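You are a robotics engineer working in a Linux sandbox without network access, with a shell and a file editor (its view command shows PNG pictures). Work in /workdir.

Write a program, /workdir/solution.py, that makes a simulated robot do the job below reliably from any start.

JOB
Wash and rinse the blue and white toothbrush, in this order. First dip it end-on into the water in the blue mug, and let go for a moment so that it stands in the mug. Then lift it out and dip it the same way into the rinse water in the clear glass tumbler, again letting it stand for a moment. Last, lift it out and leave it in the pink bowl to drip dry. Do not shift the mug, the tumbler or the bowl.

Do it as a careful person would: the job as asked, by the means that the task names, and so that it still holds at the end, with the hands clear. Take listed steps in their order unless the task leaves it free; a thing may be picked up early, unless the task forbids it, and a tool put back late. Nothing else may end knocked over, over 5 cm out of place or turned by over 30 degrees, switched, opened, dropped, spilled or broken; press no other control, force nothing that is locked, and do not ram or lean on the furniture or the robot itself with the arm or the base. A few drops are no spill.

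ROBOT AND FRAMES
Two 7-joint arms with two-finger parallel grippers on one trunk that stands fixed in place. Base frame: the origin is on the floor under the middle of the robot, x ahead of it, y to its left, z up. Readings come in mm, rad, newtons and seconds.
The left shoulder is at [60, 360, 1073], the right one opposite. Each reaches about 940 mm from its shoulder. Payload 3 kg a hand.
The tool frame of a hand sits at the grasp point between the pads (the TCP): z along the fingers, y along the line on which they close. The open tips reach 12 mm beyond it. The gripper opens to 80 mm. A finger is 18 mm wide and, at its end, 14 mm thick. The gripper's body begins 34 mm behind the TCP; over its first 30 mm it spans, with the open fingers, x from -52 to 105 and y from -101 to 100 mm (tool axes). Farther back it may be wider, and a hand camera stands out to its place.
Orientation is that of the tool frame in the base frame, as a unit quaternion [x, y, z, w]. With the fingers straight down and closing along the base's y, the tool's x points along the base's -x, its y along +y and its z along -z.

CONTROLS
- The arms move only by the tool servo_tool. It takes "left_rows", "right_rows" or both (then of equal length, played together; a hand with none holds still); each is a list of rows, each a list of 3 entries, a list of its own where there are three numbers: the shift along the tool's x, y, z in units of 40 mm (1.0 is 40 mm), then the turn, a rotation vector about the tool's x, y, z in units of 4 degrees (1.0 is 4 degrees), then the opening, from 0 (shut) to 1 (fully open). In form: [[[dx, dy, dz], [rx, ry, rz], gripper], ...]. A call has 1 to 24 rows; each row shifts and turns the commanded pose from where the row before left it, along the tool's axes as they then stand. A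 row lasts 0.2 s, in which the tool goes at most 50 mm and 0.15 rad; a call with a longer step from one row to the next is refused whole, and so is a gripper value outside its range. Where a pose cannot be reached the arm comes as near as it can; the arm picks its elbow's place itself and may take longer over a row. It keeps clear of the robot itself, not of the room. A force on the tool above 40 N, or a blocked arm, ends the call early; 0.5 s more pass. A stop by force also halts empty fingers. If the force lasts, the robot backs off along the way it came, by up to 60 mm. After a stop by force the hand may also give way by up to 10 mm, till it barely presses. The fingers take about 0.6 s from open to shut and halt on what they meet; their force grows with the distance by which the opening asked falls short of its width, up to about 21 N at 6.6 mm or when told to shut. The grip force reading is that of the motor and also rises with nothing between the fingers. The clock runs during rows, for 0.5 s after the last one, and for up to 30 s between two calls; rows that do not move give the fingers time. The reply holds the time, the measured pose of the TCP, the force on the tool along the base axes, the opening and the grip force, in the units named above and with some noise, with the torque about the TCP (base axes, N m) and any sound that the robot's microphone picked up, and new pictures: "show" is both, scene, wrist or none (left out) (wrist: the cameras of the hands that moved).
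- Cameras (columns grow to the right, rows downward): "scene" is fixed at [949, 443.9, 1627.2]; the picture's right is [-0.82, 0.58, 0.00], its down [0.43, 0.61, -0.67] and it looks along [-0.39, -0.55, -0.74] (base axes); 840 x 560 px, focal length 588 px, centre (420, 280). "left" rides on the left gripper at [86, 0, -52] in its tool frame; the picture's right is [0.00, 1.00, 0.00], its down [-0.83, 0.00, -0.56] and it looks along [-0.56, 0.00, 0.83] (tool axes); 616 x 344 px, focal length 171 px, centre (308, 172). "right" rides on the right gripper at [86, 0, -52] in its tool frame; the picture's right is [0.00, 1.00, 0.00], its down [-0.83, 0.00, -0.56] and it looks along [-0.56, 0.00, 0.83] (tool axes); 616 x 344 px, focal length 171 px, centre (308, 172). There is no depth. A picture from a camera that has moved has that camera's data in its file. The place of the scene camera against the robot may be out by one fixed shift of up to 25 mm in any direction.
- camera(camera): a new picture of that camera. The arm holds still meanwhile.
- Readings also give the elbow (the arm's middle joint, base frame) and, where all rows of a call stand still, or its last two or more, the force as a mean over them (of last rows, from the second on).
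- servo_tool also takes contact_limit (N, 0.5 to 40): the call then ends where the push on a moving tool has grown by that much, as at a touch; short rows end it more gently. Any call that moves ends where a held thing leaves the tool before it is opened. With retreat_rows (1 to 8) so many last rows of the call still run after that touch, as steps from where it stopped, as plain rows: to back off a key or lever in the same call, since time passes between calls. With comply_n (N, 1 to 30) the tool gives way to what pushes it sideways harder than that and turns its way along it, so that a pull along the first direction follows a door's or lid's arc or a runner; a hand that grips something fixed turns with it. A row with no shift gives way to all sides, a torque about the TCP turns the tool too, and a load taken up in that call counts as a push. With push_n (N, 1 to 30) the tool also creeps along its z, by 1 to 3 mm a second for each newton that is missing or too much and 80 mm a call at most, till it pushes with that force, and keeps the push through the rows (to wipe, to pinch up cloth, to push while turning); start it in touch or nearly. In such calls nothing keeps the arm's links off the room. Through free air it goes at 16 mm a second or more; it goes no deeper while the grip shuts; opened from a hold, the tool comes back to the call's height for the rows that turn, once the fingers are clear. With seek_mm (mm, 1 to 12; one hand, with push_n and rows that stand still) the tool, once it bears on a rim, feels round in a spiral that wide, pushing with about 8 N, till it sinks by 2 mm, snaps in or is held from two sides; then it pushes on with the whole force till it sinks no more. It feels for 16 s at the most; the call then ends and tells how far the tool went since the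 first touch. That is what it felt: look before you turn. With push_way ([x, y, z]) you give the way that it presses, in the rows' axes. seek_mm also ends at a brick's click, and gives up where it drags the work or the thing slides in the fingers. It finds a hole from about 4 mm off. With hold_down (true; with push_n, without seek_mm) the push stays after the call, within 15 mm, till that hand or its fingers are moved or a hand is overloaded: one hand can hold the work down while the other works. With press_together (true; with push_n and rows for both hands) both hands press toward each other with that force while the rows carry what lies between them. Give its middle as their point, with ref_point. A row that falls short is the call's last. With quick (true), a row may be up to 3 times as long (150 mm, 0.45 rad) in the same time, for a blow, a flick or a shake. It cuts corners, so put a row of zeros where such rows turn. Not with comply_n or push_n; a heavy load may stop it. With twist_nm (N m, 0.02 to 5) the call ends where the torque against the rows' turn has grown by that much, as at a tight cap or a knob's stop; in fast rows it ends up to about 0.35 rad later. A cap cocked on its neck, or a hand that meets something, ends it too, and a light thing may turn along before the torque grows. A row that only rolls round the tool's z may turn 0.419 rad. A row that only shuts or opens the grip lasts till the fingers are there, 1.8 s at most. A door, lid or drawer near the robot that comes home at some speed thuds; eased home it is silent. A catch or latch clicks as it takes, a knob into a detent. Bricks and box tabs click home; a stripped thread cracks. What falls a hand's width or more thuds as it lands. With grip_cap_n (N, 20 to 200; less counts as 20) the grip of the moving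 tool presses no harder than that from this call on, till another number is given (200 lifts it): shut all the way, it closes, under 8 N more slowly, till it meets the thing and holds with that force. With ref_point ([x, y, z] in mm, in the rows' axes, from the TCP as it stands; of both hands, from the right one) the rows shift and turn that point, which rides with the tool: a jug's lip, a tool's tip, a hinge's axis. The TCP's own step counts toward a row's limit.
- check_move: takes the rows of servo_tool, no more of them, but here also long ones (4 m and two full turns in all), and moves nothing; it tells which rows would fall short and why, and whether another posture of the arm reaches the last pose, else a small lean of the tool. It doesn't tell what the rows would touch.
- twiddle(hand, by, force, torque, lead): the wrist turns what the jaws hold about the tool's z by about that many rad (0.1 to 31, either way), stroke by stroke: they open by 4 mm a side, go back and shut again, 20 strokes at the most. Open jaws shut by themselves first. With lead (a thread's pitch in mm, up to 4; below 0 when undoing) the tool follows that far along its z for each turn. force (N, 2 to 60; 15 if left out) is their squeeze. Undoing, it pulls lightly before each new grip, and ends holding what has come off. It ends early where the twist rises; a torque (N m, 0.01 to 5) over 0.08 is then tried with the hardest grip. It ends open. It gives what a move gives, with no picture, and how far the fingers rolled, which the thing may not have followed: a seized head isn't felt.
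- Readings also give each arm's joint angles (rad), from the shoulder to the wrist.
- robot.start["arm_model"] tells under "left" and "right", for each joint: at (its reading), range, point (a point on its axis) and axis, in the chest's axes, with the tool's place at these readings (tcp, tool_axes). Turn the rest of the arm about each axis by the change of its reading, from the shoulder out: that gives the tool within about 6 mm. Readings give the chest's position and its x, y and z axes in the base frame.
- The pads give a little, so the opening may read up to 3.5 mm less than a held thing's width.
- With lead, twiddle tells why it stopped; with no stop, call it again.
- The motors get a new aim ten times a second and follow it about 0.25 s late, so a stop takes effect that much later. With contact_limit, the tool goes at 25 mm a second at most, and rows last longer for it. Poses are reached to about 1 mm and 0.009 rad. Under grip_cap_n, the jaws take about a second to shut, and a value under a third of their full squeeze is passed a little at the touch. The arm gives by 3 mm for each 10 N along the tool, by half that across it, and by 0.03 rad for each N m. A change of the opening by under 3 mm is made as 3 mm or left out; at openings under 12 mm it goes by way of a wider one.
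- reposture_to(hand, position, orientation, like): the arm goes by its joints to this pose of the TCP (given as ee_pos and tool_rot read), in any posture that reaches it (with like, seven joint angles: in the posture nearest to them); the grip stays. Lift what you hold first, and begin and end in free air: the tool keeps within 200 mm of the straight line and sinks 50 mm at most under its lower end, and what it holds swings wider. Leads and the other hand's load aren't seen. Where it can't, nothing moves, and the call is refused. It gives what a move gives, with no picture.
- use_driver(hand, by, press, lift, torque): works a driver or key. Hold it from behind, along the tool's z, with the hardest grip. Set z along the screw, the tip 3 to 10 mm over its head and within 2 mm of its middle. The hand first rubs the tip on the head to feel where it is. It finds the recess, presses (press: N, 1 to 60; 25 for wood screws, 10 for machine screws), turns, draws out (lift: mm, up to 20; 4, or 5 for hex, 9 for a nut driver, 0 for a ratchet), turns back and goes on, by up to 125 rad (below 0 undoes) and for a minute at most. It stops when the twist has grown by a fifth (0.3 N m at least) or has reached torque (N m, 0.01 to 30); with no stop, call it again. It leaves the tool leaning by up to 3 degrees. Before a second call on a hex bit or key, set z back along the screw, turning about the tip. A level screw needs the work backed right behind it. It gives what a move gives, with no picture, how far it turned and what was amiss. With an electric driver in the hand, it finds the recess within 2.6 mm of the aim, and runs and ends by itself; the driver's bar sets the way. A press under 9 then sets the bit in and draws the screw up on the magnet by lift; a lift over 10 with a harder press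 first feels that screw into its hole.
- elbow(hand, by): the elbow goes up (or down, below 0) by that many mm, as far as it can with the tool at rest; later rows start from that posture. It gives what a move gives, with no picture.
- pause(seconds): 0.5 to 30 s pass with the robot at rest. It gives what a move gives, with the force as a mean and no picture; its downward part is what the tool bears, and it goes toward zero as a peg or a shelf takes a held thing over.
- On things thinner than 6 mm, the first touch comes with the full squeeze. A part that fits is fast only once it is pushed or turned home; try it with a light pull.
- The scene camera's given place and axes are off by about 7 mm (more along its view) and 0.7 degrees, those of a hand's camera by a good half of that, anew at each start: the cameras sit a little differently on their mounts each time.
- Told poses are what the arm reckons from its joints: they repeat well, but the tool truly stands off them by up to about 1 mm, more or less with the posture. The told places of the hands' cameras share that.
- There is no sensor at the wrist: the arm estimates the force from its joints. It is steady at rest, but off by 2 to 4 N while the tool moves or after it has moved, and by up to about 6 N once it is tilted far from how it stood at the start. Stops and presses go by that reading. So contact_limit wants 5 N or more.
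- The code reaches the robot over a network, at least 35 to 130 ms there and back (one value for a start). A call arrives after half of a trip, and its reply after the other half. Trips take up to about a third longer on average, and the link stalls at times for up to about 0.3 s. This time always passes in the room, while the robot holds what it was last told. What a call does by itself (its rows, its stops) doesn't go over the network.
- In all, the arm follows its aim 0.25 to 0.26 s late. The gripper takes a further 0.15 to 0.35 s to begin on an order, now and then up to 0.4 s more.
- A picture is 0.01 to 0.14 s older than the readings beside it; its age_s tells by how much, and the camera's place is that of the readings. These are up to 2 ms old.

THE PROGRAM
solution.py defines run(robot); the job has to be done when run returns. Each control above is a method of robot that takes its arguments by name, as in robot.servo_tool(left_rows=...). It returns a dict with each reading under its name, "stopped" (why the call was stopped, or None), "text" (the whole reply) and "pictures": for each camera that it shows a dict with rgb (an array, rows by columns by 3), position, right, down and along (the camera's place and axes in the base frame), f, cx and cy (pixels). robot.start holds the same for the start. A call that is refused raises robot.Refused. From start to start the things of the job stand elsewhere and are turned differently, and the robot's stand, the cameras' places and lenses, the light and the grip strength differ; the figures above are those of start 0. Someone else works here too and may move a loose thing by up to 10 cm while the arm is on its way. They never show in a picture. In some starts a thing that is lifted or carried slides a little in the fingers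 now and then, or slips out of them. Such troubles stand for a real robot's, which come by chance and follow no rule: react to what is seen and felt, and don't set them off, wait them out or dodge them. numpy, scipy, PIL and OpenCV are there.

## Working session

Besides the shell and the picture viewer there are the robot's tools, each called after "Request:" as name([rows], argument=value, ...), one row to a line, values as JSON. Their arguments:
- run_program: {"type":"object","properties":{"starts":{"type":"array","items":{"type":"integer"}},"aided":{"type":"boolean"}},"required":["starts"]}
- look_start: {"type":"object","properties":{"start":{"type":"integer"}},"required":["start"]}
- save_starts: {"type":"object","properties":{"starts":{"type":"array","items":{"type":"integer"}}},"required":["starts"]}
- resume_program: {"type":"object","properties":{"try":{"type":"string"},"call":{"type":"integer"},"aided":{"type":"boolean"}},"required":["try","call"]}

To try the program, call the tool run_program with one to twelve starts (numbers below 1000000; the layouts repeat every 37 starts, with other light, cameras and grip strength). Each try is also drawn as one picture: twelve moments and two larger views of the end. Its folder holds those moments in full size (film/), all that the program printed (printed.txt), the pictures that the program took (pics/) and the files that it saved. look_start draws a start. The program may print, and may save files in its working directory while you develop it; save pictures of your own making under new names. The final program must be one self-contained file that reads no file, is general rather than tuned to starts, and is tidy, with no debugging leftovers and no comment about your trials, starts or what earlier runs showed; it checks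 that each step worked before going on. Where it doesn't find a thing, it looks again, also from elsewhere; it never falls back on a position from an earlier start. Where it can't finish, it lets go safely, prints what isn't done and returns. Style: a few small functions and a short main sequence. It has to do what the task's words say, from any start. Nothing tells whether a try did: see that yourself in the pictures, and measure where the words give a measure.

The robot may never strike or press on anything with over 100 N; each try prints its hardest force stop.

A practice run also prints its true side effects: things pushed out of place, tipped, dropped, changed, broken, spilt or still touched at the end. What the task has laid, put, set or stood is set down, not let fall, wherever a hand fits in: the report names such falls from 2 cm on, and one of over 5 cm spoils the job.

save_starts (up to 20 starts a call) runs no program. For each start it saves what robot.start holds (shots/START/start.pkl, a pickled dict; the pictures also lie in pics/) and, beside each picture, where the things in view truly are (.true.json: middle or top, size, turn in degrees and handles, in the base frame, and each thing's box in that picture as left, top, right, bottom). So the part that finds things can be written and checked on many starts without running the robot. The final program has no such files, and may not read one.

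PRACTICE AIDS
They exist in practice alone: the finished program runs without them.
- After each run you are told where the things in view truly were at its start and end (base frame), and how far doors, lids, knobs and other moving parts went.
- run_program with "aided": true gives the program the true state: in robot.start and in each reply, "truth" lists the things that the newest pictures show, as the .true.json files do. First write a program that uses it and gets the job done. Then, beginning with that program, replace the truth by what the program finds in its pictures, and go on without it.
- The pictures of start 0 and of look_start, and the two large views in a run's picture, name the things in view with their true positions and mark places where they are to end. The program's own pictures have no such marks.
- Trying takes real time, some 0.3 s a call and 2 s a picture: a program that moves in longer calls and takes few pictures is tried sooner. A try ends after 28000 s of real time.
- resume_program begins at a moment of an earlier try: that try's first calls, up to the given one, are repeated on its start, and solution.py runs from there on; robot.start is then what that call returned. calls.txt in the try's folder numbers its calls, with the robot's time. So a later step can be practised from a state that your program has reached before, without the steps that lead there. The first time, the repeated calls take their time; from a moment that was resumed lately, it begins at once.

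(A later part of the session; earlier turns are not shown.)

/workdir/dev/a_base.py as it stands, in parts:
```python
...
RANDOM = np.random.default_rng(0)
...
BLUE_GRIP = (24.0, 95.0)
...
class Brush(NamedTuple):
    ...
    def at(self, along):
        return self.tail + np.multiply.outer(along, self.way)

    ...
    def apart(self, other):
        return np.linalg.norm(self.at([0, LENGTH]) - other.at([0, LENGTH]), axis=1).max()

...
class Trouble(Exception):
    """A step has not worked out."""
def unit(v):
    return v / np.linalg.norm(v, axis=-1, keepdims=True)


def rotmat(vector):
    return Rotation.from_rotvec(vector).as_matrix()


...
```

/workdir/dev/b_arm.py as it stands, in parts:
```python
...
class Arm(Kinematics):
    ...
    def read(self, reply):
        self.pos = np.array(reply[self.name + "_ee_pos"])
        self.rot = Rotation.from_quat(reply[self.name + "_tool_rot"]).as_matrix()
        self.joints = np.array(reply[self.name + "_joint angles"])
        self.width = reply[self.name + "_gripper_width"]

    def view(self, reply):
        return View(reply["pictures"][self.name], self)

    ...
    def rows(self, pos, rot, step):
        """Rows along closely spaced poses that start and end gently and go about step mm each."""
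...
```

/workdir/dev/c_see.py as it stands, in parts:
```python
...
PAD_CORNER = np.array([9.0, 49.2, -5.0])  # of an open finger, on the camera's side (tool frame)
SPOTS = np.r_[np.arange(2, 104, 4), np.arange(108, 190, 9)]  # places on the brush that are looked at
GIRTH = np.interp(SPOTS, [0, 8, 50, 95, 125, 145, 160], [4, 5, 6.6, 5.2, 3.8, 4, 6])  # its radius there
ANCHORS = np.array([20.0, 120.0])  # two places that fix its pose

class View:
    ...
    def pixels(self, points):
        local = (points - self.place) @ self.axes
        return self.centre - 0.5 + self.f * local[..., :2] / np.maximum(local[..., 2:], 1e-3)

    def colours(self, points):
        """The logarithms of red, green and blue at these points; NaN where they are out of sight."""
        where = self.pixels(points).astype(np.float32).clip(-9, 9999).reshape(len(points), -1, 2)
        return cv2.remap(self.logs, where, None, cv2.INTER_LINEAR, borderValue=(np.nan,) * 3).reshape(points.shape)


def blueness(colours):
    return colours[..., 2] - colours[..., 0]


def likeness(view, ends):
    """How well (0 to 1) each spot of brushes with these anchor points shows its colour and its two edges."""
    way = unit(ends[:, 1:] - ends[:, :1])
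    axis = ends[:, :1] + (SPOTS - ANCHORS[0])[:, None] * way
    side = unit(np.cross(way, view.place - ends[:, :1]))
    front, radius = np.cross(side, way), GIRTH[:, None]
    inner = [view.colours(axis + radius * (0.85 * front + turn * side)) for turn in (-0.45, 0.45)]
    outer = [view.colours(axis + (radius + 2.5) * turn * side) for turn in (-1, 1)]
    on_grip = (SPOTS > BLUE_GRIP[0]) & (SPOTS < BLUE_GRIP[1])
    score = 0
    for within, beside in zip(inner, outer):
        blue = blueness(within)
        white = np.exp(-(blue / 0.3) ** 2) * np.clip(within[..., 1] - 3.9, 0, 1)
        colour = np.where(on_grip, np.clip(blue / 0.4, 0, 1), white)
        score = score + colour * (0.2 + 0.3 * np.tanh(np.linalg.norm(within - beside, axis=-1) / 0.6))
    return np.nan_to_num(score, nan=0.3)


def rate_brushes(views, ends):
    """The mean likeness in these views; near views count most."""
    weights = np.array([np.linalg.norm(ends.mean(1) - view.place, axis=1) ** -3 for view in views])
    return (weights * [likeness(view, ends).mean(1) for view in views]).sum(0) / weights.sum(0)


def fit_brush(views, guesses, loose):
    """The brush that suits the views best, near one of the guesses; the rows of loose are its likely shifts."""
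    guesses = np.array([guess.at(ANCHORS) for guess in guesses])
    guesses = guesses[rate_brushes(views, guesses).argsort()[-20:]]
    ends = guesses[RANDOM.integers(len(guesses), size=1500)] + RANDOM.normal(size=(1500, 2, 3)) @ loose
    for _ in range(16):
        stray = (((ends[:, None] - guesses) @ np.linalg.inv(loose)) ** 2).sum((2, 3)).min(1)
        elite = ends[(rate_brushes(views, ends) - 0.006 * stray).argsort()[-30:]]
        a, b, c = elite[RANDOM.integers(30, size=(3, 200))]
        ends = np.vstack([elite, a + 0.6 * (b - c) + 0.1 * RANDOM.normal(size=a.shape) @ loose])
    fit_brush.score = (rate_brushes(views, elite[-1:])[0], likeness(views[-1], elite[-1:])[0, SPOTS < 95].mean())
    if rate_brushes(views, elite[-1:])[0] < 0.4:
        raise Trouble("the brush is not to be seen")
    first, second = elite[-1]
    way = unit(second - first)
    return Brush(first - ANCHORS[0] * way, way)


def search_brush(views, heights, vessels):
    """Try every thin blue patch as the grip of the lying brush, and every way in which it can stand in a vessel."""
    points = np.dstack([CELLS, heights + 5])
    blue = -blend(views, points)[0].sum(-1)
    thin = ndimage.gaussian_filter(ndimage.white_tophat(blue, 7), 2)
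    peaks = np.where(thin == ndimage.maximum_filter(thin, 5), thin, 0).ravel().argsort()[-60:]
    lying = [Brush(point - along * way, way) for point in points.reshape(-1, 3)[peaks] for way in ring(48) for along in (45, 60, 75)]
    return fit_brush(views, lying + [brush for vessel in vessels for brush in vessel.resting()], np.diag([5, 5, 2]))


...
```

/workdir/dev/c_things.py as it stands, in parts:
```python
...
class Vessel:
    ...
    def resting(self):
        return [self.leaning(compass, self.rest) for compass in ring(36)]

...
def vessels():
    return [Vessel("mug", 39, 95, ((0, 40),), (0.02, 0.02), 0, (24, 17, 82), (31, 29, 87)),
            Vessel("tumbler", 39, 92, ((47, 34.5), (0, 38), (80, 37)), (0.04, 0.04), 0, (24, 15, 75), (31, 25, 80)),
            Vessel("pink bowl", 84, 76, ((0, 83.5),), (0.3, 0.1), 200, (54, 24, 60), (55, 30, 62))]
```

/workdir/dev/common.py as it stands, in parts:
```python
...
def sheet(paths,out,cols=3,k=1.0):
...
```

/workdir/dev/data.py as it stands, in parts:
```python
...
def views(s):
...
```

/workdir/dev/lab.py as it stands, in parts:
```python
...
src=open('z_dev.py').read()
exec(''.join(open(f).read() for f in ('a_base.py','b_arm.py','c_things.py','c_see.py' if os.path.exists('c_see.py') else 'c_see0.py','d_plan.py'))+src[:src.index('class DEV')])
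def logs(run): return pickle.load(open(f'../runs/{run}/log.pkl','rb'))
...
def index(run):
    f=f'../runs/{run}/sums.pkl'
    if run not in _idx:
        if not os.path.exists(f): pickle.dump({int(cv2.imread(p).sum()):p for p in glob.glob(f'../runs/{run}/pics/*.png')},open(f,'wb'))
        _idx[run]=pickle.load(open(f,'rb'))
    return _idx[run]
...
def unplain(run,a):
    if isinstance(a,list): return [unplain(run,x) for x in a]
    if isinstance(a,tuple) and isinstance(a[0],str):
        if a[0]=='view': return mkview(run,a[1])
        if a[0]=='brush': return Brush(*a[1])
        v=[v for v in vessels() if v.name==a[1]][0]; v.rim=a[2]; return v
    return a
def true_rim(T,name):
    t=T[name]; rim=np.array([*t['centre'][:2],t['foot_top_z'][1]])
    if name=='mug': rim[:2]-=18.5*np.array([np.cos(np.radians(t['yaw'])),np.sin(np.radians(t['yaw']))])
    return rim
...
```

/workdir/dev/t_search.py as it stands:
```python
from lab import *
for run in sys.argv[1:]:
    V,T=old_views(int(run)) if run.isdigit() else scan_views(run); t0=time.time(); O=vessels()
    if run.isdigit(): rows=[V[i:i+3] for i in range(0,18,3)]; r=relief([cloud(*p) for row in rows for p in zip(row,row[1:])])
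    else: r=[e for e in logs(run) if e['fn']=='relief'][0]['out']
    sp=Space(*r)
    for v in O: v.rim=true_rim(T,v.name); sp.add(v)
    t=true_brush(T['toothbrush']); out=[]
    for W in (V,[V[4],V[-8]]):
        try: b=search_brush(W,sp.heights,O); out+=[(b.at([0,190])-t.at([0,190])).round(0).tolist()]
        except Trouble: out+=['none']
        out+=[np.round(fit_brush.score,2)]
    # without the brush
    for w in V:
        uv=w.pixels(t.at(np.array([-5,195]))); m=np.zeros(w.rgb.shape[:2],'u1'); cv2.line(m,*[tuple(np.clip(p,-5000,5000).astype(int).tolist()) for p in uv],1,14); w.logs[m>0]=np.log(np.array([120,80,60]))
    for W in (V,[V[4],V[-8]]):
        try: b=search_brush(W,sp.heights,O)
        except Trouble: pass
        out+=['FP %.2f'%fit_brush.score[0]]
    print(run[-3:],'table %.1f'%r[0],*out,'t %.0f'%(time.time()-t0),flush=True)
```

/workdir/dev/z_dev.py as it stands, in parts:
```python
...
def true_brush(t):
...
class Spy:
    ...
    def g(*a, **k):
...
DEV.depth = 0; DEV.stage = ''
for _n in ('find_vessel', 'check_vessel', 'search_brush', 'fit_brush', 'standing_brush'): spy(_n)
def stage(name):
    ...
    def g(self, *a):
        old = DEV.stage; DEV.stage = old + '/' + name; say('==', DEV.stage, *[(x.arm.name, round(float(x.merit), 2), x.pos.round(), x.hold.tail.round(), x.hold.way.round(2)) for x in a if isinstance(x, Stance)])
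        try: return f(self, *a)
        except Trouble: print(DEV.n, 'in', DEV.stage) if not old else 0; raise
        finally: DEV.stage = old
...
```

```bash
cd /workdir/dev; python3 - <<'EOF'
s=open('c_see.py').read()
i=s.index('def blueness'); j=s.index('def fit_brush')
s=s[:i]+'''def likeness(view, ends):
    """For brushes with these anchor points: how well (0 to 1) each spot shows its colour and edges; NaN if unseen."""
    way = unit(ends[:, 1:] - ends[:, :1])
    axis = ends[:, :1] + (SPOTS - ANCHORS[0])[:, None] * way
    side = unit(np.cross(way, view.place - ends[:, :1]))
    front, radius = np.cross(side, way), GIRTH[:, None]
    score = 1
    for turn in (-side, side):
        within, beside = view.colours(axis + radius * (front + 0.4 * turn)), view.colours(axis + (radius + 2.5) * turn)
        blue = within[..., 2] - within[..., 0]
        white = np.exp(-(blue / 0.3) ** 2) * np.clip(within[..., 1] - 3.8, 0, 1)
        colour = np.where(ON_GRIP, np.clip(blue / 0.35, 0, 1), white)
        score = score * colour * (0.25 + 0.75 * np.tanh(np.linalg.norm(within - beside, axis=-1) / 0.6))
    return np.sqrt(score)


def rate_brushes(views, ends):
    """The mean likeness of both the blue and the white parts in these views; near views count most."""
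    scores = np.array([likeness(view, ends) for view in views])
    near = np.array([np.linalg.norm(ends.mean(1) - view.place, axis=1) ** -2 for view in views])
    weights = (near / near.max(0))[..., None] * np.where(np.isnan(scores), 0.1, 1)
    spots = (weights * np.nan_to_num(scores)).sum(0), weights.sum(0)
    blue, white = (spots[0][:, part].sum(1) / spots[1][:, part].sum(1) for part in (ON_GRIP, ~ON_GRIP))
    return np.sqrt(blue * white)


'''+s[j:]
s=s.replace("ANCHORS = np","ON_GRIP = (SPOTS > BLUE_GRIP[0]) & (SPOTS < BLUE_GRIP[1])\nANCHORS = np",1)
s=s.replace("- 0.006 * stray)","- 0.06 * np.log1p(stray / 8))")
s=s.replace("fit_brush.score = (rate_brushes(views, elite[-1:])[0], likeness(views[-1], elite[-1:])[0, SPOTS < 95].mean())","fit_brush.score = rate_brushes(views, elite[-1:])[0]")
s=s.replace("[0] < 0.4:","[0] < SURE:").replace("ON_GRIP = ","SURE = 0.0\nON_GRIP = ",1)
open('c_see.py','w').write(s)
s=open('t_search.py').read().replace("fit_brush.score[0]","fit_brush.score"); open('t_search.py','w').write(s)
EOF
cat > t_fit.py <<'EOF'
from lab import *
import warnings; warnings.simplefilter('ignore')
rng=np.random.default_rng(1); rows={}; ims=[]
for run in sys.argv[1:]:
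    for e in logs(run):
        if e['fn'] not in('fit_brush','standing_brush'): continue
        V=unplain(run,e['args'][0]); t=true_brush(e['T']['toothbrush']); t0=time.time(); a=V[-1].meta['arm']; R=a['rot']
        if any(true_brush(v.meta['T']['toothbrush']).apart(t)>4 for v in V[:-1]) and 'put' not in e['stage']: continue
        if 'inspect' in e['stage']:
            if a['width']<2: continue
            h=Brush(*a['held']); along=-h.tail@h.way; ways=rotmat(np.radians(np.arange(-56,57,7))[:,None]*Y)@h.way; loose=(R*[2.5,1,2.5]).T
            G=[Brush(a['pos']+R@(h.at(along)-(along+s)*w),R@w) for w in ways for s in range(-24,25,6)]
        elif 'grasp' in e['stage']:
            loose=e['args'][2]; d=rng.normal(size=(2,3))@loose*.7; g=t.at(ANCHORS)+d; w=unit(g[1]-g[0]); G=[Brush(g[0]-20*w,w)]
        elif 'put' in e['stage']:
            v=min(vessels(),key=lambda v:np.linalg.norm(true_rim(e['T'],v.name)-t.at(150))); v.rim=true_rim(e['T'],v.name); loose=4*np.eye(3); G=v.resting(); V=V[-1:]
        else: continue
        b=fit_brush(V,G,loose); sc=fit_brush.score; dt=time.time()-t0
        side=unit(np.cross(t.way,V[-1].place-t.tail))*rng.choice([-1,1])*(45 if len(G)==1 else 130); f=fit_brush(V,[Brush(g.tail+side,g.way) for g in G],loose); fs=fit_brush.score*(f.apart(b)>15)
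        err=np.r_[(b.at(22)-t.at(22))@R,(b.at(190)-t.at(190))@R]
        key=e['stage']+str(len(V))+('L' if t.way[2]>-.2 and t.tail[2]<770 else '')+('E' if 'inspect' in e['stage'] and abs(t.way@R[:,2])>.9 else '')
        rows.setdefault(key,[]).append(np.r_[err,sc,fs,dt])
        if sc<.5 or np.linalg.norm(err[:3])>(7 if len(V)>1 else 13) or np.linalg.norm(err[3:])>30:
            v=V[-1]; im=v.rgb.copy()
            for bb,c in ((t,(0,255,0)),(b,(255,0,0))):
                for p in v.pixels(bb.at(np.array([0,24,95,190]))): cv2.circle(im,tuple(np.clip(p,-999,999).round().astype(int).tolist()),2,c,-1)
            im=np.ascontiguousarray(im[:,158:458]); cv2.putText(im,f"{run[-3:]} {e['n']} {key[-12:]} {sc:.2f}",(2,14),0,.5,(255,255,0),2); cv2.putText(im,str(err.round().astype(int)),(2,335),0,.5,(255,255,0),2); ims.append(im)
np.set_printoptions(precision=2,suppress=True,linewidth=200)
for k,r in sorted(rows.items()):
    r=np.array(r); print(k.ljust(20),len(r),'mean',r[:,:6].mean(0).round(1),'max',abs(r[:,:6]).max(0).round(),'sc %.2f %.2f'%(r[:,6].min(),r[:,6].mean()),'false %.2f %.2f'%(r[:,7].max(),r[:,7].mean()))
if ims: common.sheet(ims[:24],'z.jpg',6)
print(len(ims))
EOF
export OMP_NUM_THREADS=1; (python3 -W ignore t_search.py 37 49 007_start111 007_start112 007_start141 > /tmp/a.txt 2>&1 &) ; python3 t_fit.py 007_start111 007_start112 007_start115 007_start141; sleep 50; cat /tmp/a.txt
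```

```text
/hand_over/grasp1    3 mean [ 1.  -0.6  2.1 -5.1  0.5  1.9] max [3. 2. 4. 7. 1. 4.] sc 0.44 0.71 false 0.14 0.05
/hand_over/grasp2    3 mean [ 1.4 -0.2 -0.4 -3.7  1.2 -0.5] max [5. 2. 5. 6. 3. 5.] sc 0.46 0.72 false 0.45 0.19
/hand_over/grasp3    3 mean [-0.2 -0.5  1.4 -3.4  0.8  1.3] max [2. 2. 2. 5. 3. 2.] sc 0.52 0.74 false 0.43 0.23
/hand_over/inspect1  4 mean [ 8.6 -0.3 -5.5  6.2  0.  -4.5] max [24.  1. 28. 16.  3. 30.] sc 0.69 0.77 false 0.27 0.10
/pick/grasp1         6 mean [ 1.4 -0.8  0.3 -4.  -0.5  0.1] max [ 4.  2.  3. 11.  5.  3.] sc 0.47 0.73 false 0.61 0.22
/pick/grasp1L        6 mean [-1.  -1.   0.5 -0.7 -0.   1. ] max [3. 3. 2. 4. 3. 3.] sc 0.77 0.89 false 0.15 0.02
/pick/grasp2         6 mean [ 0.5 -0.6 -0.7 -0.8 -0.8 -0.8] max [6. 2. 4. 4. 4. 4.] sc 0.51 0.74 false 0.64 0.34
/pick/grasp2L        5 mean [-1.1 -0.9  0.3 -0.7  0.1  1.4] max [3. 3. 1. 3. 2. 2.] sc 0.72 0.89 false 0.08 0.02
/pick/grasp3         6 mean [ 1.3 -0.6 -1.2 -0.4 -1.  -1.3] max [4. 2. 3. 3. 6. 3.] sc 0.53 0.75 false 0.45 0.21
/pick/grasp3L        4 mean [-1.  -0.8 -0.1 -0.7  0.5  1.7] max [3. 3. 1. 3. 2. 3.] sc 0.65 0.84 false 0.00 0.00
/pick/inspect1       4 mean [ 10.9   0.3 -16.1   7.7  -0.2   5.5] max [23.  3. 43. 22.  2. 22.] sc 0.00 0.60 false 0.23 0.12
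/pick/inspect1E      6 mean [-0.3 -0.7  0.9 -1.4 -0.2  0.9] max [2. 1. 4. 6. 3. 4.] sc 0.55 0.84 false 0.36 0.14
/put/inspect1E       9 mean [ 0.  -0.1  1.6 -4.5  0.4  1.4] max [ 3.  2. 10. 22.  5.  9.] sc 0.75 0.86 false 0.30 0.15
/put1                9 mean [ -3.4 -12.7   3.4  -4.8   2.5 -11.9] max [ 83. 109.  93.  26.  28.  42.] sc 0.14 0.71 false 0.41 0.11
12
37 table 749.3 [[3.0, 2.0, 0.0], [-1.0, 1.0, 0.0]] 0.66 [[1.0, 2.0, -0.0], [-0.0, 2.0, -2.0]] 0.77 FP 0.37 FP 0.40 t 20
49 table 748.4 [[3.0, -0.0, -0.0], [-1.0, -2.0, 1.0]] 0.66 [[0.0, 0.0, 2.0], [-1.0, 0.0, 1.0]] 0.74 FP 0.37 FP 0.45 t 17
111 table 749.7 [[4.0, 0.0, 1.0], [1.0, 0.0, 2.0]] 0.63 [[4.0, -6.0, 1.0], [0.0, -7.0, 2.0]] 0.53 FP 0.38 FP 0.43 t 14
112 table 750.9 [[1.0, 0.0, 2.0], [-1.0, -1.0, 6.0]] 0.69 [[5.0, 0.0, 2.0], [4.0, -1.0, 3.0]] 0.78 FP 0.30 FP 0.53 t 14
```

View /workdir/dev/z.jpg

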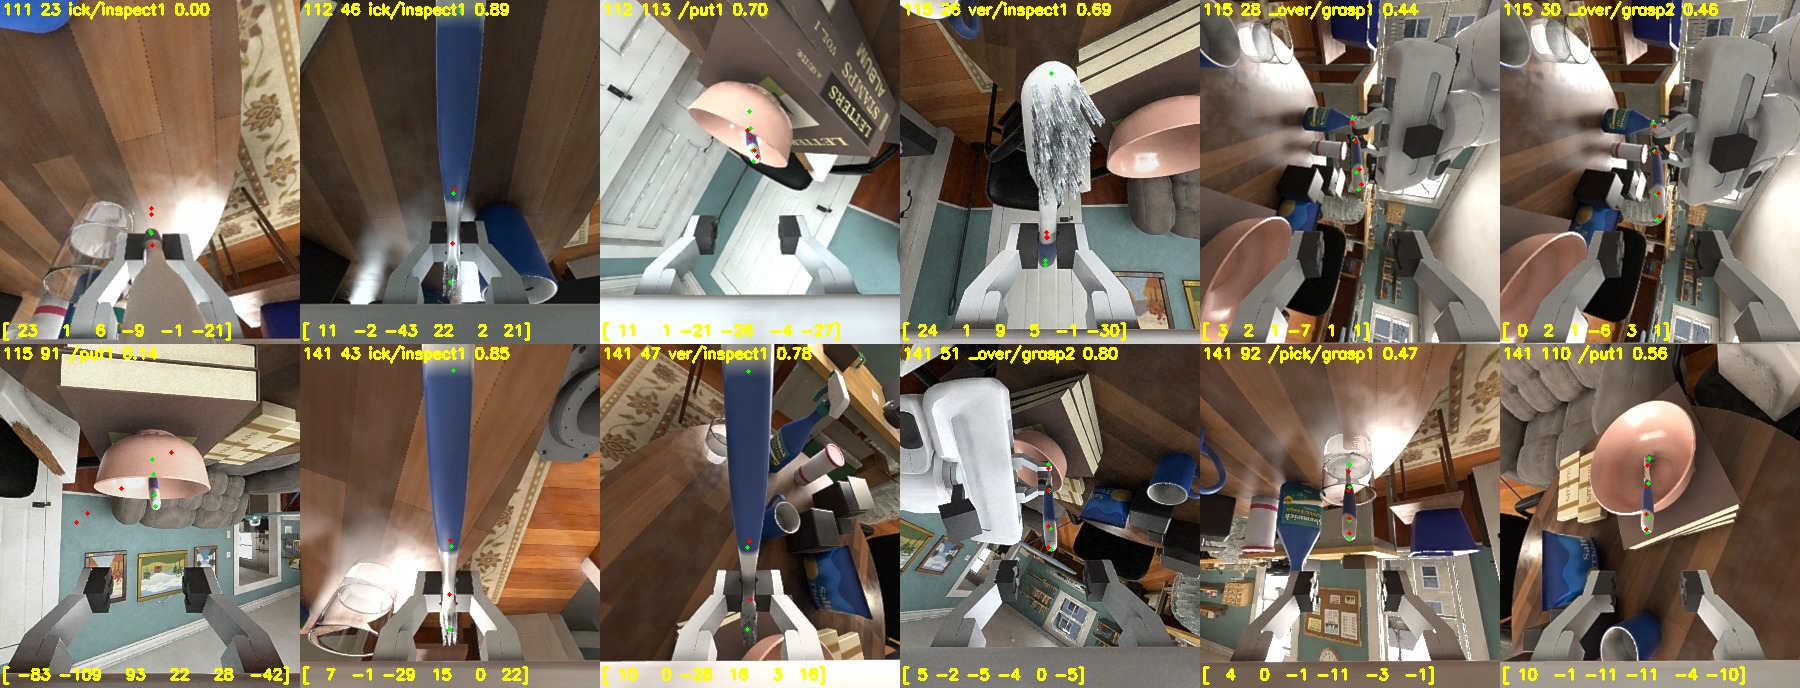

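```bash
cd /workdir/dev; python3 - <<'EOF'
s=open('c_see.py').read()
i=s.index('def likeness'); j=s.index('def rate_brushes')
s=s[:i]+'''def likeness(view, ends):
    """For brushes with these anchor points: how well (0 to 1) each spot shows its colour and edges; NaN if unseen."""
    way = unit(ends[:, 1:] - ends[:, :1])
    axis = ends[:, :1] + (SPOTS - ANCHORS[0])[:, None] * way
    sight, radius = unit(view.place - axis), GIRTH[:, None]
    side = unit(np.cross(way, sight))
    front = np.where(CAPS, sight, np.cross(side, way))
    score = 1
    for turn in (-side, side):
        outward = np.where(CAPS, CAPS * np.cross(sight, side) + 0.2 * turn, turn)
        within, beside = view.colours(axis + radius * (front + 0.4 * outward)), view.colours(axis + (radius + 2.5) * outward)
        blue = within[..., 2] - within[..., 0]
        white = np.exp(-(blue / 0.3) ** 2) * np.clip(within[..., 1] - 3.8, 0, 1)
        colour = np.where(ON_GRIP, np.clip(blue / 0.35, 0, 1), white)
        score = score * colour * (0.25 + 0.75 * np.tanh(np.linalg.norm(within - beside, axis=-1) / 0.6))
    return np.sqrt(score)


'''+s[j:]
s=s.replace('''SPOTS = np.r_[np.arange(2, 104, 4), np.arange(108, 190, 9)]  # places on the brush that are looked at
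''','''SPOTS = np.r_[5, 5, 5, np.arange(6, 104, 4), np.arange(108, 185, 10), 184, 184]  # places on the brush that are looked at
CAPS = (1 * (SPOTS == 184) - (SPOTS == 5))[:, None]  # those at which its ends are looked at in place of its sides
''')
s=s.replace("[0, 8, 50, 95, 125, 145, 160], [4, 5, 6.6, 5.2, 3.8, 4, 6]","[5, 50, 95, 125, 145, 160], [5, 6.6, 5.2, 3.8, 4, 6]")
i=s.index('def fit_brush'); j=s.index('def search_brush')
s=s[:i]+'''def fit_brush(views, guesses, loose, sure=0.33):
    """The brush that suits the views best, near one of the guesses; the rows of loose are its likely shifts."""
    guesses = np.resize([guess.at(ANCHORS) for guess in guesses], (max(len(guesses), 4000), 2, 3))
    ends = guesses + RANDOM.normal(size=guesses.shape) @ loose
    hopeful = rate_brushes(views, ends).argsort()[-100:]
    guesses, ends = guesses[hopeful], ends[hopeful]
    for _ in range(20):
        stray = (((ends[:, None] - guesses) @ np.linalg.inv(loose)) ** 2).sum((2, 3)).min(1)
        elite = ends[(rate_brushes(views, ends) - 0.06 * np.log1p(stray / 8)).argsort()[-30:]]
        a, b, c = elite[RANDOM.integers(30, size=(3, 200))]
        ends = np.vstack([elite, a + 0.6 * (b - c) + 0.1 * RANDOM.normal(size=a.shape) @ loose])
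    fit_brush.score = rate_brushes(views, elite[-1:])[0]
    if rate_brushes(views, elite[-1:])[0] < sure:
        raise Trouble("the brush is not to be seen")
    first, second = elite[-1]
    way = unit(second - first)
    return Brush(first - ANCHORS[0] * way, way)


'''+s[j:]
s=s.replace("SURE = 0.0\n","").replace("np.diag([5, 5, 2]))","np.diag([3, 3, 2]), 0.5)")
s=s.replace("[brush for vessel in vessels for brush in vessel.resting()]","10 * [brush for vessel in vessels for brush in vessel.resting()]")
open('c_see.py','w').write(s)

s=open('t_fit.py').read()
s=s.replace("if a['width']<2: continue","if a['width']<2 or a['held'][1][2]<.7: continue")
s=s.replace("loose=4*np.eye(3); G=v.resting(); V=V[-1:]","loose=5*np.eye(3); G=v.resting()").replace("fit_brush(V,G,loose)","fit_brush(V,G,loose,0)").replace("for g in G],loose)","for g in G],loose,0)")
open('t_fit.py','w').write(s)
EOF
python3 -c "
import numpy as np
way=np.array([0,0,1.]); sight=np.array([1.,0,0]); side=np.cross(way,sight); print(np.cross(sight,side), np.cross(side,way))"
export OMP_NUM_THREADS=1; python3 t_fit.py 007_start111 007_start112 007_start115 007_start141
```

```text
[0. 0. 1.] [1. 0. 0.]
/hand_over/grasp1    3 mean [ 0.9  0.4  0.1 -2.1 -0.5 -0. ] max [1. 2. 2. 6. 6. 2.] sc 0.45 0.72 false 0.36 0.23
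/hand_over/grasp2    3 mean [-0.9 -0.2  1.1 -1.7  1.2  1. ] max [5. 1. 3. 5. 3. 3.] sc 0.49 0.74 false 0.44 0.29
/hand_over/grasp3    3 mean [-0.8  0.6  1.2 -2.5 -0.2  1.2] max [5. 2. 4. 6. 3. 4.] sc 0.56 0.77 false 0.42 0.21
/pick/grasp1         6 mean [ 1.9 -0.7 -2.1 -5.8 -0.9 -2.5] max [ 5.  2.  8. 13.  6.  8.] sc 0.50 0.75 false 0.57 0.30
/pick/grasp1L        6 mean [-0.1 -0.9 -0.8 -0.5 -0.5  0.3] max [3. 3. 2. 4. 4. 5.] sc 0.76 0.90 false 0.04 0.01
/pick/grasp2         6 mean [ 0.7 -0.8 -0.4 -4.  -0.6 -0.6] max [ 2.  2.  4. 12.  6.  4.] sc 0.54 0.76 false 0.62 0.30
/pick/grasp2L        5 mean [-0.7 -0.7 -0.1 -0.3  0.3  1. ] max [3. 3. 1. 3. 4. 3.] sc 0.71 0.89 false 0.09 0.02
/pick/grasp3         6 mean [ 0.6 -0.8  0.6 -2.1 -0.6  0.5] max [2. 2. 3. 9. 7. 2.] sc 0.57 0.76 false 0.63 0.27
/pick/grasp3L        4 mean [ 0.3 -1.2 -0.6  0.3  0.4  0.6] max [3. 5. 1. 3. 3. 2.] sc 0.64 0.83 false 0.00 0.00
/pick/inspect1E      6 mean [-0.4 -0.6  0.5 -0.6 -0.7  0.4] max [2. 1. 2. 7. 3. 2.] sc 0.60 0.85 false 0.36 0.17
/put/inspect1E       9 mean [-0.7 -0.2  1.1 -2.6  0.3  1. ] max [ 4.  2.  6. 16.  5.  6.] sc 0.77 0.86 false 0.42 0.21
/put2                9 mean [  4.5  -0.8  -6.3 -11.    0.7  -7.3] max [11.  3. 12. 37.  4. 16.] sc 0.34 0.73 false 0.39 0.19
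9
```

```bash
cd /workdir/dev; wc -l *.py; cat a_base.py b_arm.py c_things.py
```

```text
   69 a_base.py
  178 b_arm.py
  178 c_see.py
   65 c_see0.py
   38 c_things.py
   37 cal.py
   44 common.py
  188 d_plan.py
   13 data.py
   28 e1.py
   43 e2.py
   14 e3.py
   92 e4.py
  177 f_job.py
   20 fing.py
   47 kin.py
   43 lab.py
   59 mot.py
   75 plan0.py
   15 port.py
   34 reach.py
   11 rel.py
   30 st.py
   30 st2.py
   13 t_bl.py
   12 t_chk.py
   10 t_draw.py
   32 t_fit.py
    4 t_ho.py
   34 t_plan.py
   27 t_ring.py
   12 t_ring2.py
   20 t_search.py
    9 t_ves.py
   15 top.py
   80 z_dev.py
   17 z_stub.py
 1813 total
"""Wash a toothbrush in the mug, rinse it in the tumbler and leave it in the bowl.

Both hand cameras scan the table for the things and for a height map of the clutter. One hand picks
the brush up and offers its tail to the other, which holds it end-on, head down, with the brush and
the vessel both in view of its camera. Lengths are in mm, in the base frame unless a name says otherwise.
"""
from dataclasses import dataclass
from itertools import product
from typing import NamedTuple

import cv2
import numpy as np
from scipy import ndimage
from scipy.spatial.transform import Rotation

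X, Y, UP = np.eye(3)
FINGERS_DOWN = np.diag([-1.0, 1.0, -1.0])
RANDOM = np.random.default_rng(0)

LENGTH = 190.0        # of the brush; places on it are counted from its tail
BLUE_GRIP = (24.0, 95.0)
TAIL_HOLD = 22.0      # where the TCP sits on the brush in the end-on hold
AJAR = 0.5            # opening with which the fingers go round the brush


class Brush(NamedTuple):
    tail: np.ndarray
    way: np.ndarray  # unit vector from the tail to the head

    def at(self, along):
        return self.tail + np.multiply.outer(along, self.way)

    def within(self, pos, rot):
        """The same in the frame of a tool with this pose."""
        return Brush((self.tail - pos) @ rot, self.way @ rot)

    def apart(self, other):
        return np.linalg.norm(self.at([0, LENGTH]) - other.at([0, LENGTH]), axis=1).max()

    @property
    def balls(self):
        return np.pad(self.at(np.linspace(10, LENGTH - 10, 9)), ((0, 0), (0, 1)), constant_values=10)


class Trouble(Exception):
    """A step has not worked out."""


def unit(v):
    return v / np.linalg.norm(v, axis=-1, keepdims=True)


def rotmat(vector):
    return Rotation.from_rotvec(vector).as_matrix()


def rotvec(matrix):
    return Rotation.from_matrix(matrix).as_rotvec()


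def ring(count):
    """Level unit vectors all round the compass."""
    angle = np.linspace(0, 2 * np.pi, count, endpoint=False)
    return np.stack([np.cos(angle), np.sin(angle), 0 * angle], -1)


def grid(*axes):
    return np.stack(np.meshgrid(*axes, indexing="ij"), -1).astype(float)


# ---------------------------------------------------------------- arms

# Balls (x, y, z, radius; tool frame) that wrap the hand with its camera and wrist, and the fingers when ajar.
HAND_BALLS = np.array(
    [[x, y, -45, 12] for x in (-10, 10) for y in np.linspace(-90, 90, 9)]
    + [[0, y, -80, 27] for y in np.linspace(-76, 76, 5)]
    + [[-38, 0, -57, 21], [-38, 0, -74, 21], [95, 0, -67, 21], [55, 0, -87, 15], [0, -62, -133, 35], [0, 62, -133, 35]]
    + [[0, 0, z, 50] for z in (-145, -200, -260)])
FINGER_BALLS = np.array([[0, 26, 3, 11], [0, -26, 3, 11], [0, 36, -22, 13], [0, -36, -22, 13]])
TOOL_BALLS = np.vstack([HAND_BALLS, FINGER_BALLS])


def placed(balls, pos, rot):
    """Balls of the tool frame at each of many tool poses."""
    centres = pos[:, None] + balls[:, :3] @ rot.transpose(0, 2, 1)
    return np.dstack([centres, np.broadcast_to(balls[:, 3], centres.shape[:2])])


def spacing(these, those):
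    """The least gap between two sets of balls."""
    a, b = these[..., :, None, :], those[..., None, :, :]
    return (np.linalg.norm(a[..., :3] - b[..., :3], axis=-1) - a[..., 3] - b[..., 3]).min((-1, -2))


class Kinematics:
    REST = np.array([0.2, 0.2, 0.1, 1.7, 0.0, 1.7, -0.8])

    def __init__(self, start, name):
        model = start["arm_model"][name]
        chest, axes = np.array(start["chest position"]), np.array(start["chest axes"])
        self.at = np.array(model["at"])
        self.low, self.high = np.array(model["range"]).T
        self.points = chest + np.array(model["point"]) @ axes
        self.axes = unit(np.array(model["axis"]) @ axes)
        self.tcp = chest + np.array(model["tcp"]) @ axes
        self.tool = Rotation.from_matrix((np.array(model["tool_axes"]) @ axes).T).as_matrix()

    def forward(self, joints):
        """Tool poses and the joints' points and axes for many postures."""
        turn, shift, points, axes = np.tile(np.eye(3), (len(joints), 1, 1)), 0.0, [], []
        for point, axis, angle in zip(self.points, self.axes, (joints - self.at).T):
            points.append(turn @ point + shift)
            axes.append(turn @ axis)
            turn = turn @ rotmat(np.outer(angle, axis))
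            shift = points[-1] - turn @ point
        return turn @ self.tcp + shift, turn @ self.tool, np.stack(points, 1), np.stack(axes, 1)

    def inverse(self, pos, rot, seed):
        """Postures for many tool poses, and their ease: the room (rad) to a joint's stop or a straight elbow."""
        joints = np.array(np.broadcast_to(seed, (len(pos), 7)))
        for i in range(40):
            at, turned, points, axes = self.forward(joints)
            miss = np.hstack([(pos - at) / 300, rotvec(rot @ turned.transpose(0, 2, 1))])
            jac = np.dstack([np.cross(axes, at[:, None] - points) / 300, axes])
            back = jac @ np.linalg.inv(jac.transpose(0, 2, 1) @ jac + 0.003 * np.eye(6))
            pull = (self.REST - joints) * [0, 0, 0.3, 0, 0.1, 0, 0] * (i < 25)
            step = pull + (back @ (miss - (pull[:, None] @ jac)[:, 0])[..., None])[..., 0]
            step /= np.maximum(1, abs(step).max(1, keepdims=True) / 0.4)
            joints = np.clip(joints + step, self.low, self.high)
        ease = np.minimum(np.minimum(joints - self.low, self.high - joints).min(1) - 0.1, joints[:, 3] - 0.6)
        return joints, np.where(np.linalg.norm(miss, axis=1) < 0.004, ease, -1)

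    def may_reach(self, pos, rot):
        """A quick test: is the wrist within the arm's length of the shoulder?"""
        wrist = pos - 207 * rot[:, :, 2] - self.points[0]
        along = (wrist * rot[:, :, 2]).sum(1)
        return np.hypot(np.linalg.norm(np.cross(wrist, rot[:, :, 2]), axis=1) - 88, along) < 717

    def forearm(self, joints):
        """Balls that wrap the arm from the elbow to the wrist."""
        _, _, points, axes = self.forward(joints)
        elbow, wrist, side = points[:, 3], points[:, 5], axes[:, 5]
        centres = [wrist + t * (elbow - wrist) + out * side
                   for t, out in ((0, 60), (0, -60), (0.25, 55), (0.25, -55), (0.5, 0), (0.75, 0), (1, 0))]
        return np.pad(np.stack(centres, 1), ((0, 0), (0, 0), (0, 1)), constant_values=70)


class Arm(Kinematics):
    def __init__(self, robot, name):
        super().__init__(robot.start, name)
        self.robot, self.name, self.side = robot, name, np.sign(self.points[0, 1])
        self.opening = 1.0
        self.held = None  # the brush in the tool frame
        self.read(robot.start)
        self.camera_shift = camera_shift(View(robot.start["pictures"][name]), self.pos, self.rot)

    def read(self, reply):
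        self.pos = np.array(reply[self.name + "_ee_pos"])
        self.rot = Rotation.from_quat(reply[self.name + "_tool_rot"]).as_matrix()
        self.joints = np.array(reply[self.name + "_joint angles"])
        self.width = reply[self.name + "_gripper_width"]

    def view(self, reply):
        return View(reply["pictures"][self.name], self)

    def look(self):
        return self.view(self.robot.camera(camera=self.name))

    def balls(self, joints):
        """The arm, the hand and what it holds, for many postures."""
        tool = np.vstack([TOOL_BALLS, self.held.balls]) if self.held else TOOL_BALLS
        return np.hstack([self.forearm(joints), placed(tool, *self.forward(joints)[:2])])

    def carried(self, hold):
        """Where a brush with this hold (tool frame) is."""
        return Brush(self.pos + self.rot @ hold.tail, self.rot @ hold.way)

    def aligned(self, brush, hold):
        """The tool pose, turned least from here, at which this hold (tool frame) is at the brush's place."""
        rot = Rotation.align_vectors(brush.way, self.rot @ hold.way)[0].as_matrix() @ self.rot
        return brush.tail - rot @ hold.tail, rot

    def line(self, pos, rot):
        """Poses on the straight way from here."""
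        part = np.linspace(0, 1, 200)[:, None]
        return self.pos + part * (pos - self.pos), self.rot @ rotmat(part * rotvec(self.rot.T @ rot))

    def rows(self, pos, rot, step):
        """Rows along closely spaced poses that start and end gently and go about step mm each."""
        turns = rotvec(rot[:-1].transpose(0, 2, 1) @ rot[1:])
        gone = np.r_[0, np.maximum(np.linalg.norm(np.diff(pos, axis=0), axis=1), 330 * np.linalg.norm(turns, axis=1)).cumsum()]
        pace = np.arange(1.0, np.ceil(gone[-1] / step) + 4)
        pace = np.minimum(np.minimum(pace, pace[::-1]), 3).cumsum()
        stops = np.r_[0, np.searchsorted(gone, pace[:-1] / pace[-1] * gone[-1]), -1]
        pos, rot = np.r_[[self.pos], pos[stops[1:]]], np.r_[[self.rot], rot[stops[1:]]]
        return [[((pos[i + 1] - pos[i]) @ rot[i] / 40).tolist(), (np.degrees(rotvec(rot[i].T @ rot[i + 1])) / 4).tolist(),
                 self.opening] for i in range(len(pos) - 1)]

    def still(self, count):
        return [[[0, 0, 0], [0, 0, 0], self.opening]] * count

    def servo(self, rows, **options):
        for i in range(0, len(rows), 24):
            reply = self.robot.servo_tool(**{self.name + "_rows": rows[i:i + 24]}, **options)
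            self.read(reply)
            if self.held and self.width < 2:
                self.held = None
                raise Trouble("the brush has slipped out of the fingers")
            if reply["stopped"]:
                return reply["stopped"]

    def move(self, pos, rot=None, step=20, **options):
        """Go straight to a pose; tells why the move was stopped, if it was."""
        return self.servo(self.rows(*self.line(pos, self.rot if rot is None else rot), step), **options)

    def creep(self, pos, rot):
        """Go slowly to a pose; a touch may end the move just before it."""
        self.move(pos, rot, step=12, contact_limit=8)
        if np.linalg.norm(self.pos - pos) > 8:
            raise Trouble(f"the {self.name} hand has met something on its way")

    def release(self, opening, back):
        self.held = None
        self.grip(opening)
        self.move(self.pos + back)

    def grip(self, opening):
        self.opening = opening
        self.servo(self.still(3))


def scan(robot, arms, aside):
    """Sweep the hands over the table together; gives rows of views taken side by side."""
    views = []
    for row, (x, z, lean) in enumerate(((300, 1260, 0), (440, 1200, 0), (590, 1150, 5), (740, 1140, 15))):
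        rot, shots = rotmat(-np.radians(lean) * Y) @ FINGERS_DOWN, []
        for y in np.array([75, 0, -75]) * (-1) ** row:
            moves = [arm.rows(*arm.line(np.array([x, y + 215 * arm.side, z]) + aside, rot), 38) for arm in arms]
            count = max(map(len, moves))
            reply = robot.servo_tool(**{arm.name + "_rows": rows + arm.still(count - len(rows)) for arm, rows in zip(arms, moves)},
                                     show="wrist")
            for arm in arms:
                arm.read(reply)
            shots.append([arm.view(reply) for arm in arms])
        views += zip(*shots)
    return views



# ---------------------------------------------------------------- vessels

@dataclass(eq=False)
class Vessel:
    name: str
    radius: float    # at the rim
    height: float
    circles: tuple   # that show in pictures: depth under the rim and radius
    tint: tuple      # within the first circle: logarithms of red over green and of green over blue
    raised: float    # how far over the table it may stand
    put: tuple       # lean (degrees) of the brush as it is let go; its tip's way off the axis and depth under the rim
    rest: tuple      # the same once it stands by itself
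    rim: np.ndarray = None  # the middle of it

    def leaning(self, compass, how):
        """The brush in this vessel, head down, with the head towards a compass direction."""
        lean, off, depth = how
        way = np.sin(np.radians(lean)) * compass - np.cos(np.radians(lean)) * UP
        return Brush(self.rim + off * compass - depth * UP - LENGTH * way, way)

    def resting(self):
        return [self.leaning(compass, self.rest) for compass in ring(36)]

    def contains(self, brush):
        tip = brush.at(LENGTH - 10) - self.rim
        return np.linalg.norm(tip[:2]) < self.radius + 10 and -self.height - 15 < tip[2] < -25 and brush.tail[2] > self.rim[2]

    def way_out(self, brush):
        """The shift that brings the brush's tip over the middle of the rim."""
        return self.rim + 30 * UP - brush.at(LENGTH)


def vessels():
    return [Vessel("mug", 39, 95, ((0, 40),), (0.02, 0.02), 0, (24, 17, 82), (31, 29, 87)),
            Vessel("tumbler", 39, 92, ((47, 34.5), (0, 38), (80, 37)), (0.04, 0.04), 0, (24, 15, 75), (31, 25, 80)),
            Vessel("pink bowl", 84, 76, ((0, 83.5),), (0.3, 0.1), 200, (54, 24, 60), (55, 30, 62))]
```

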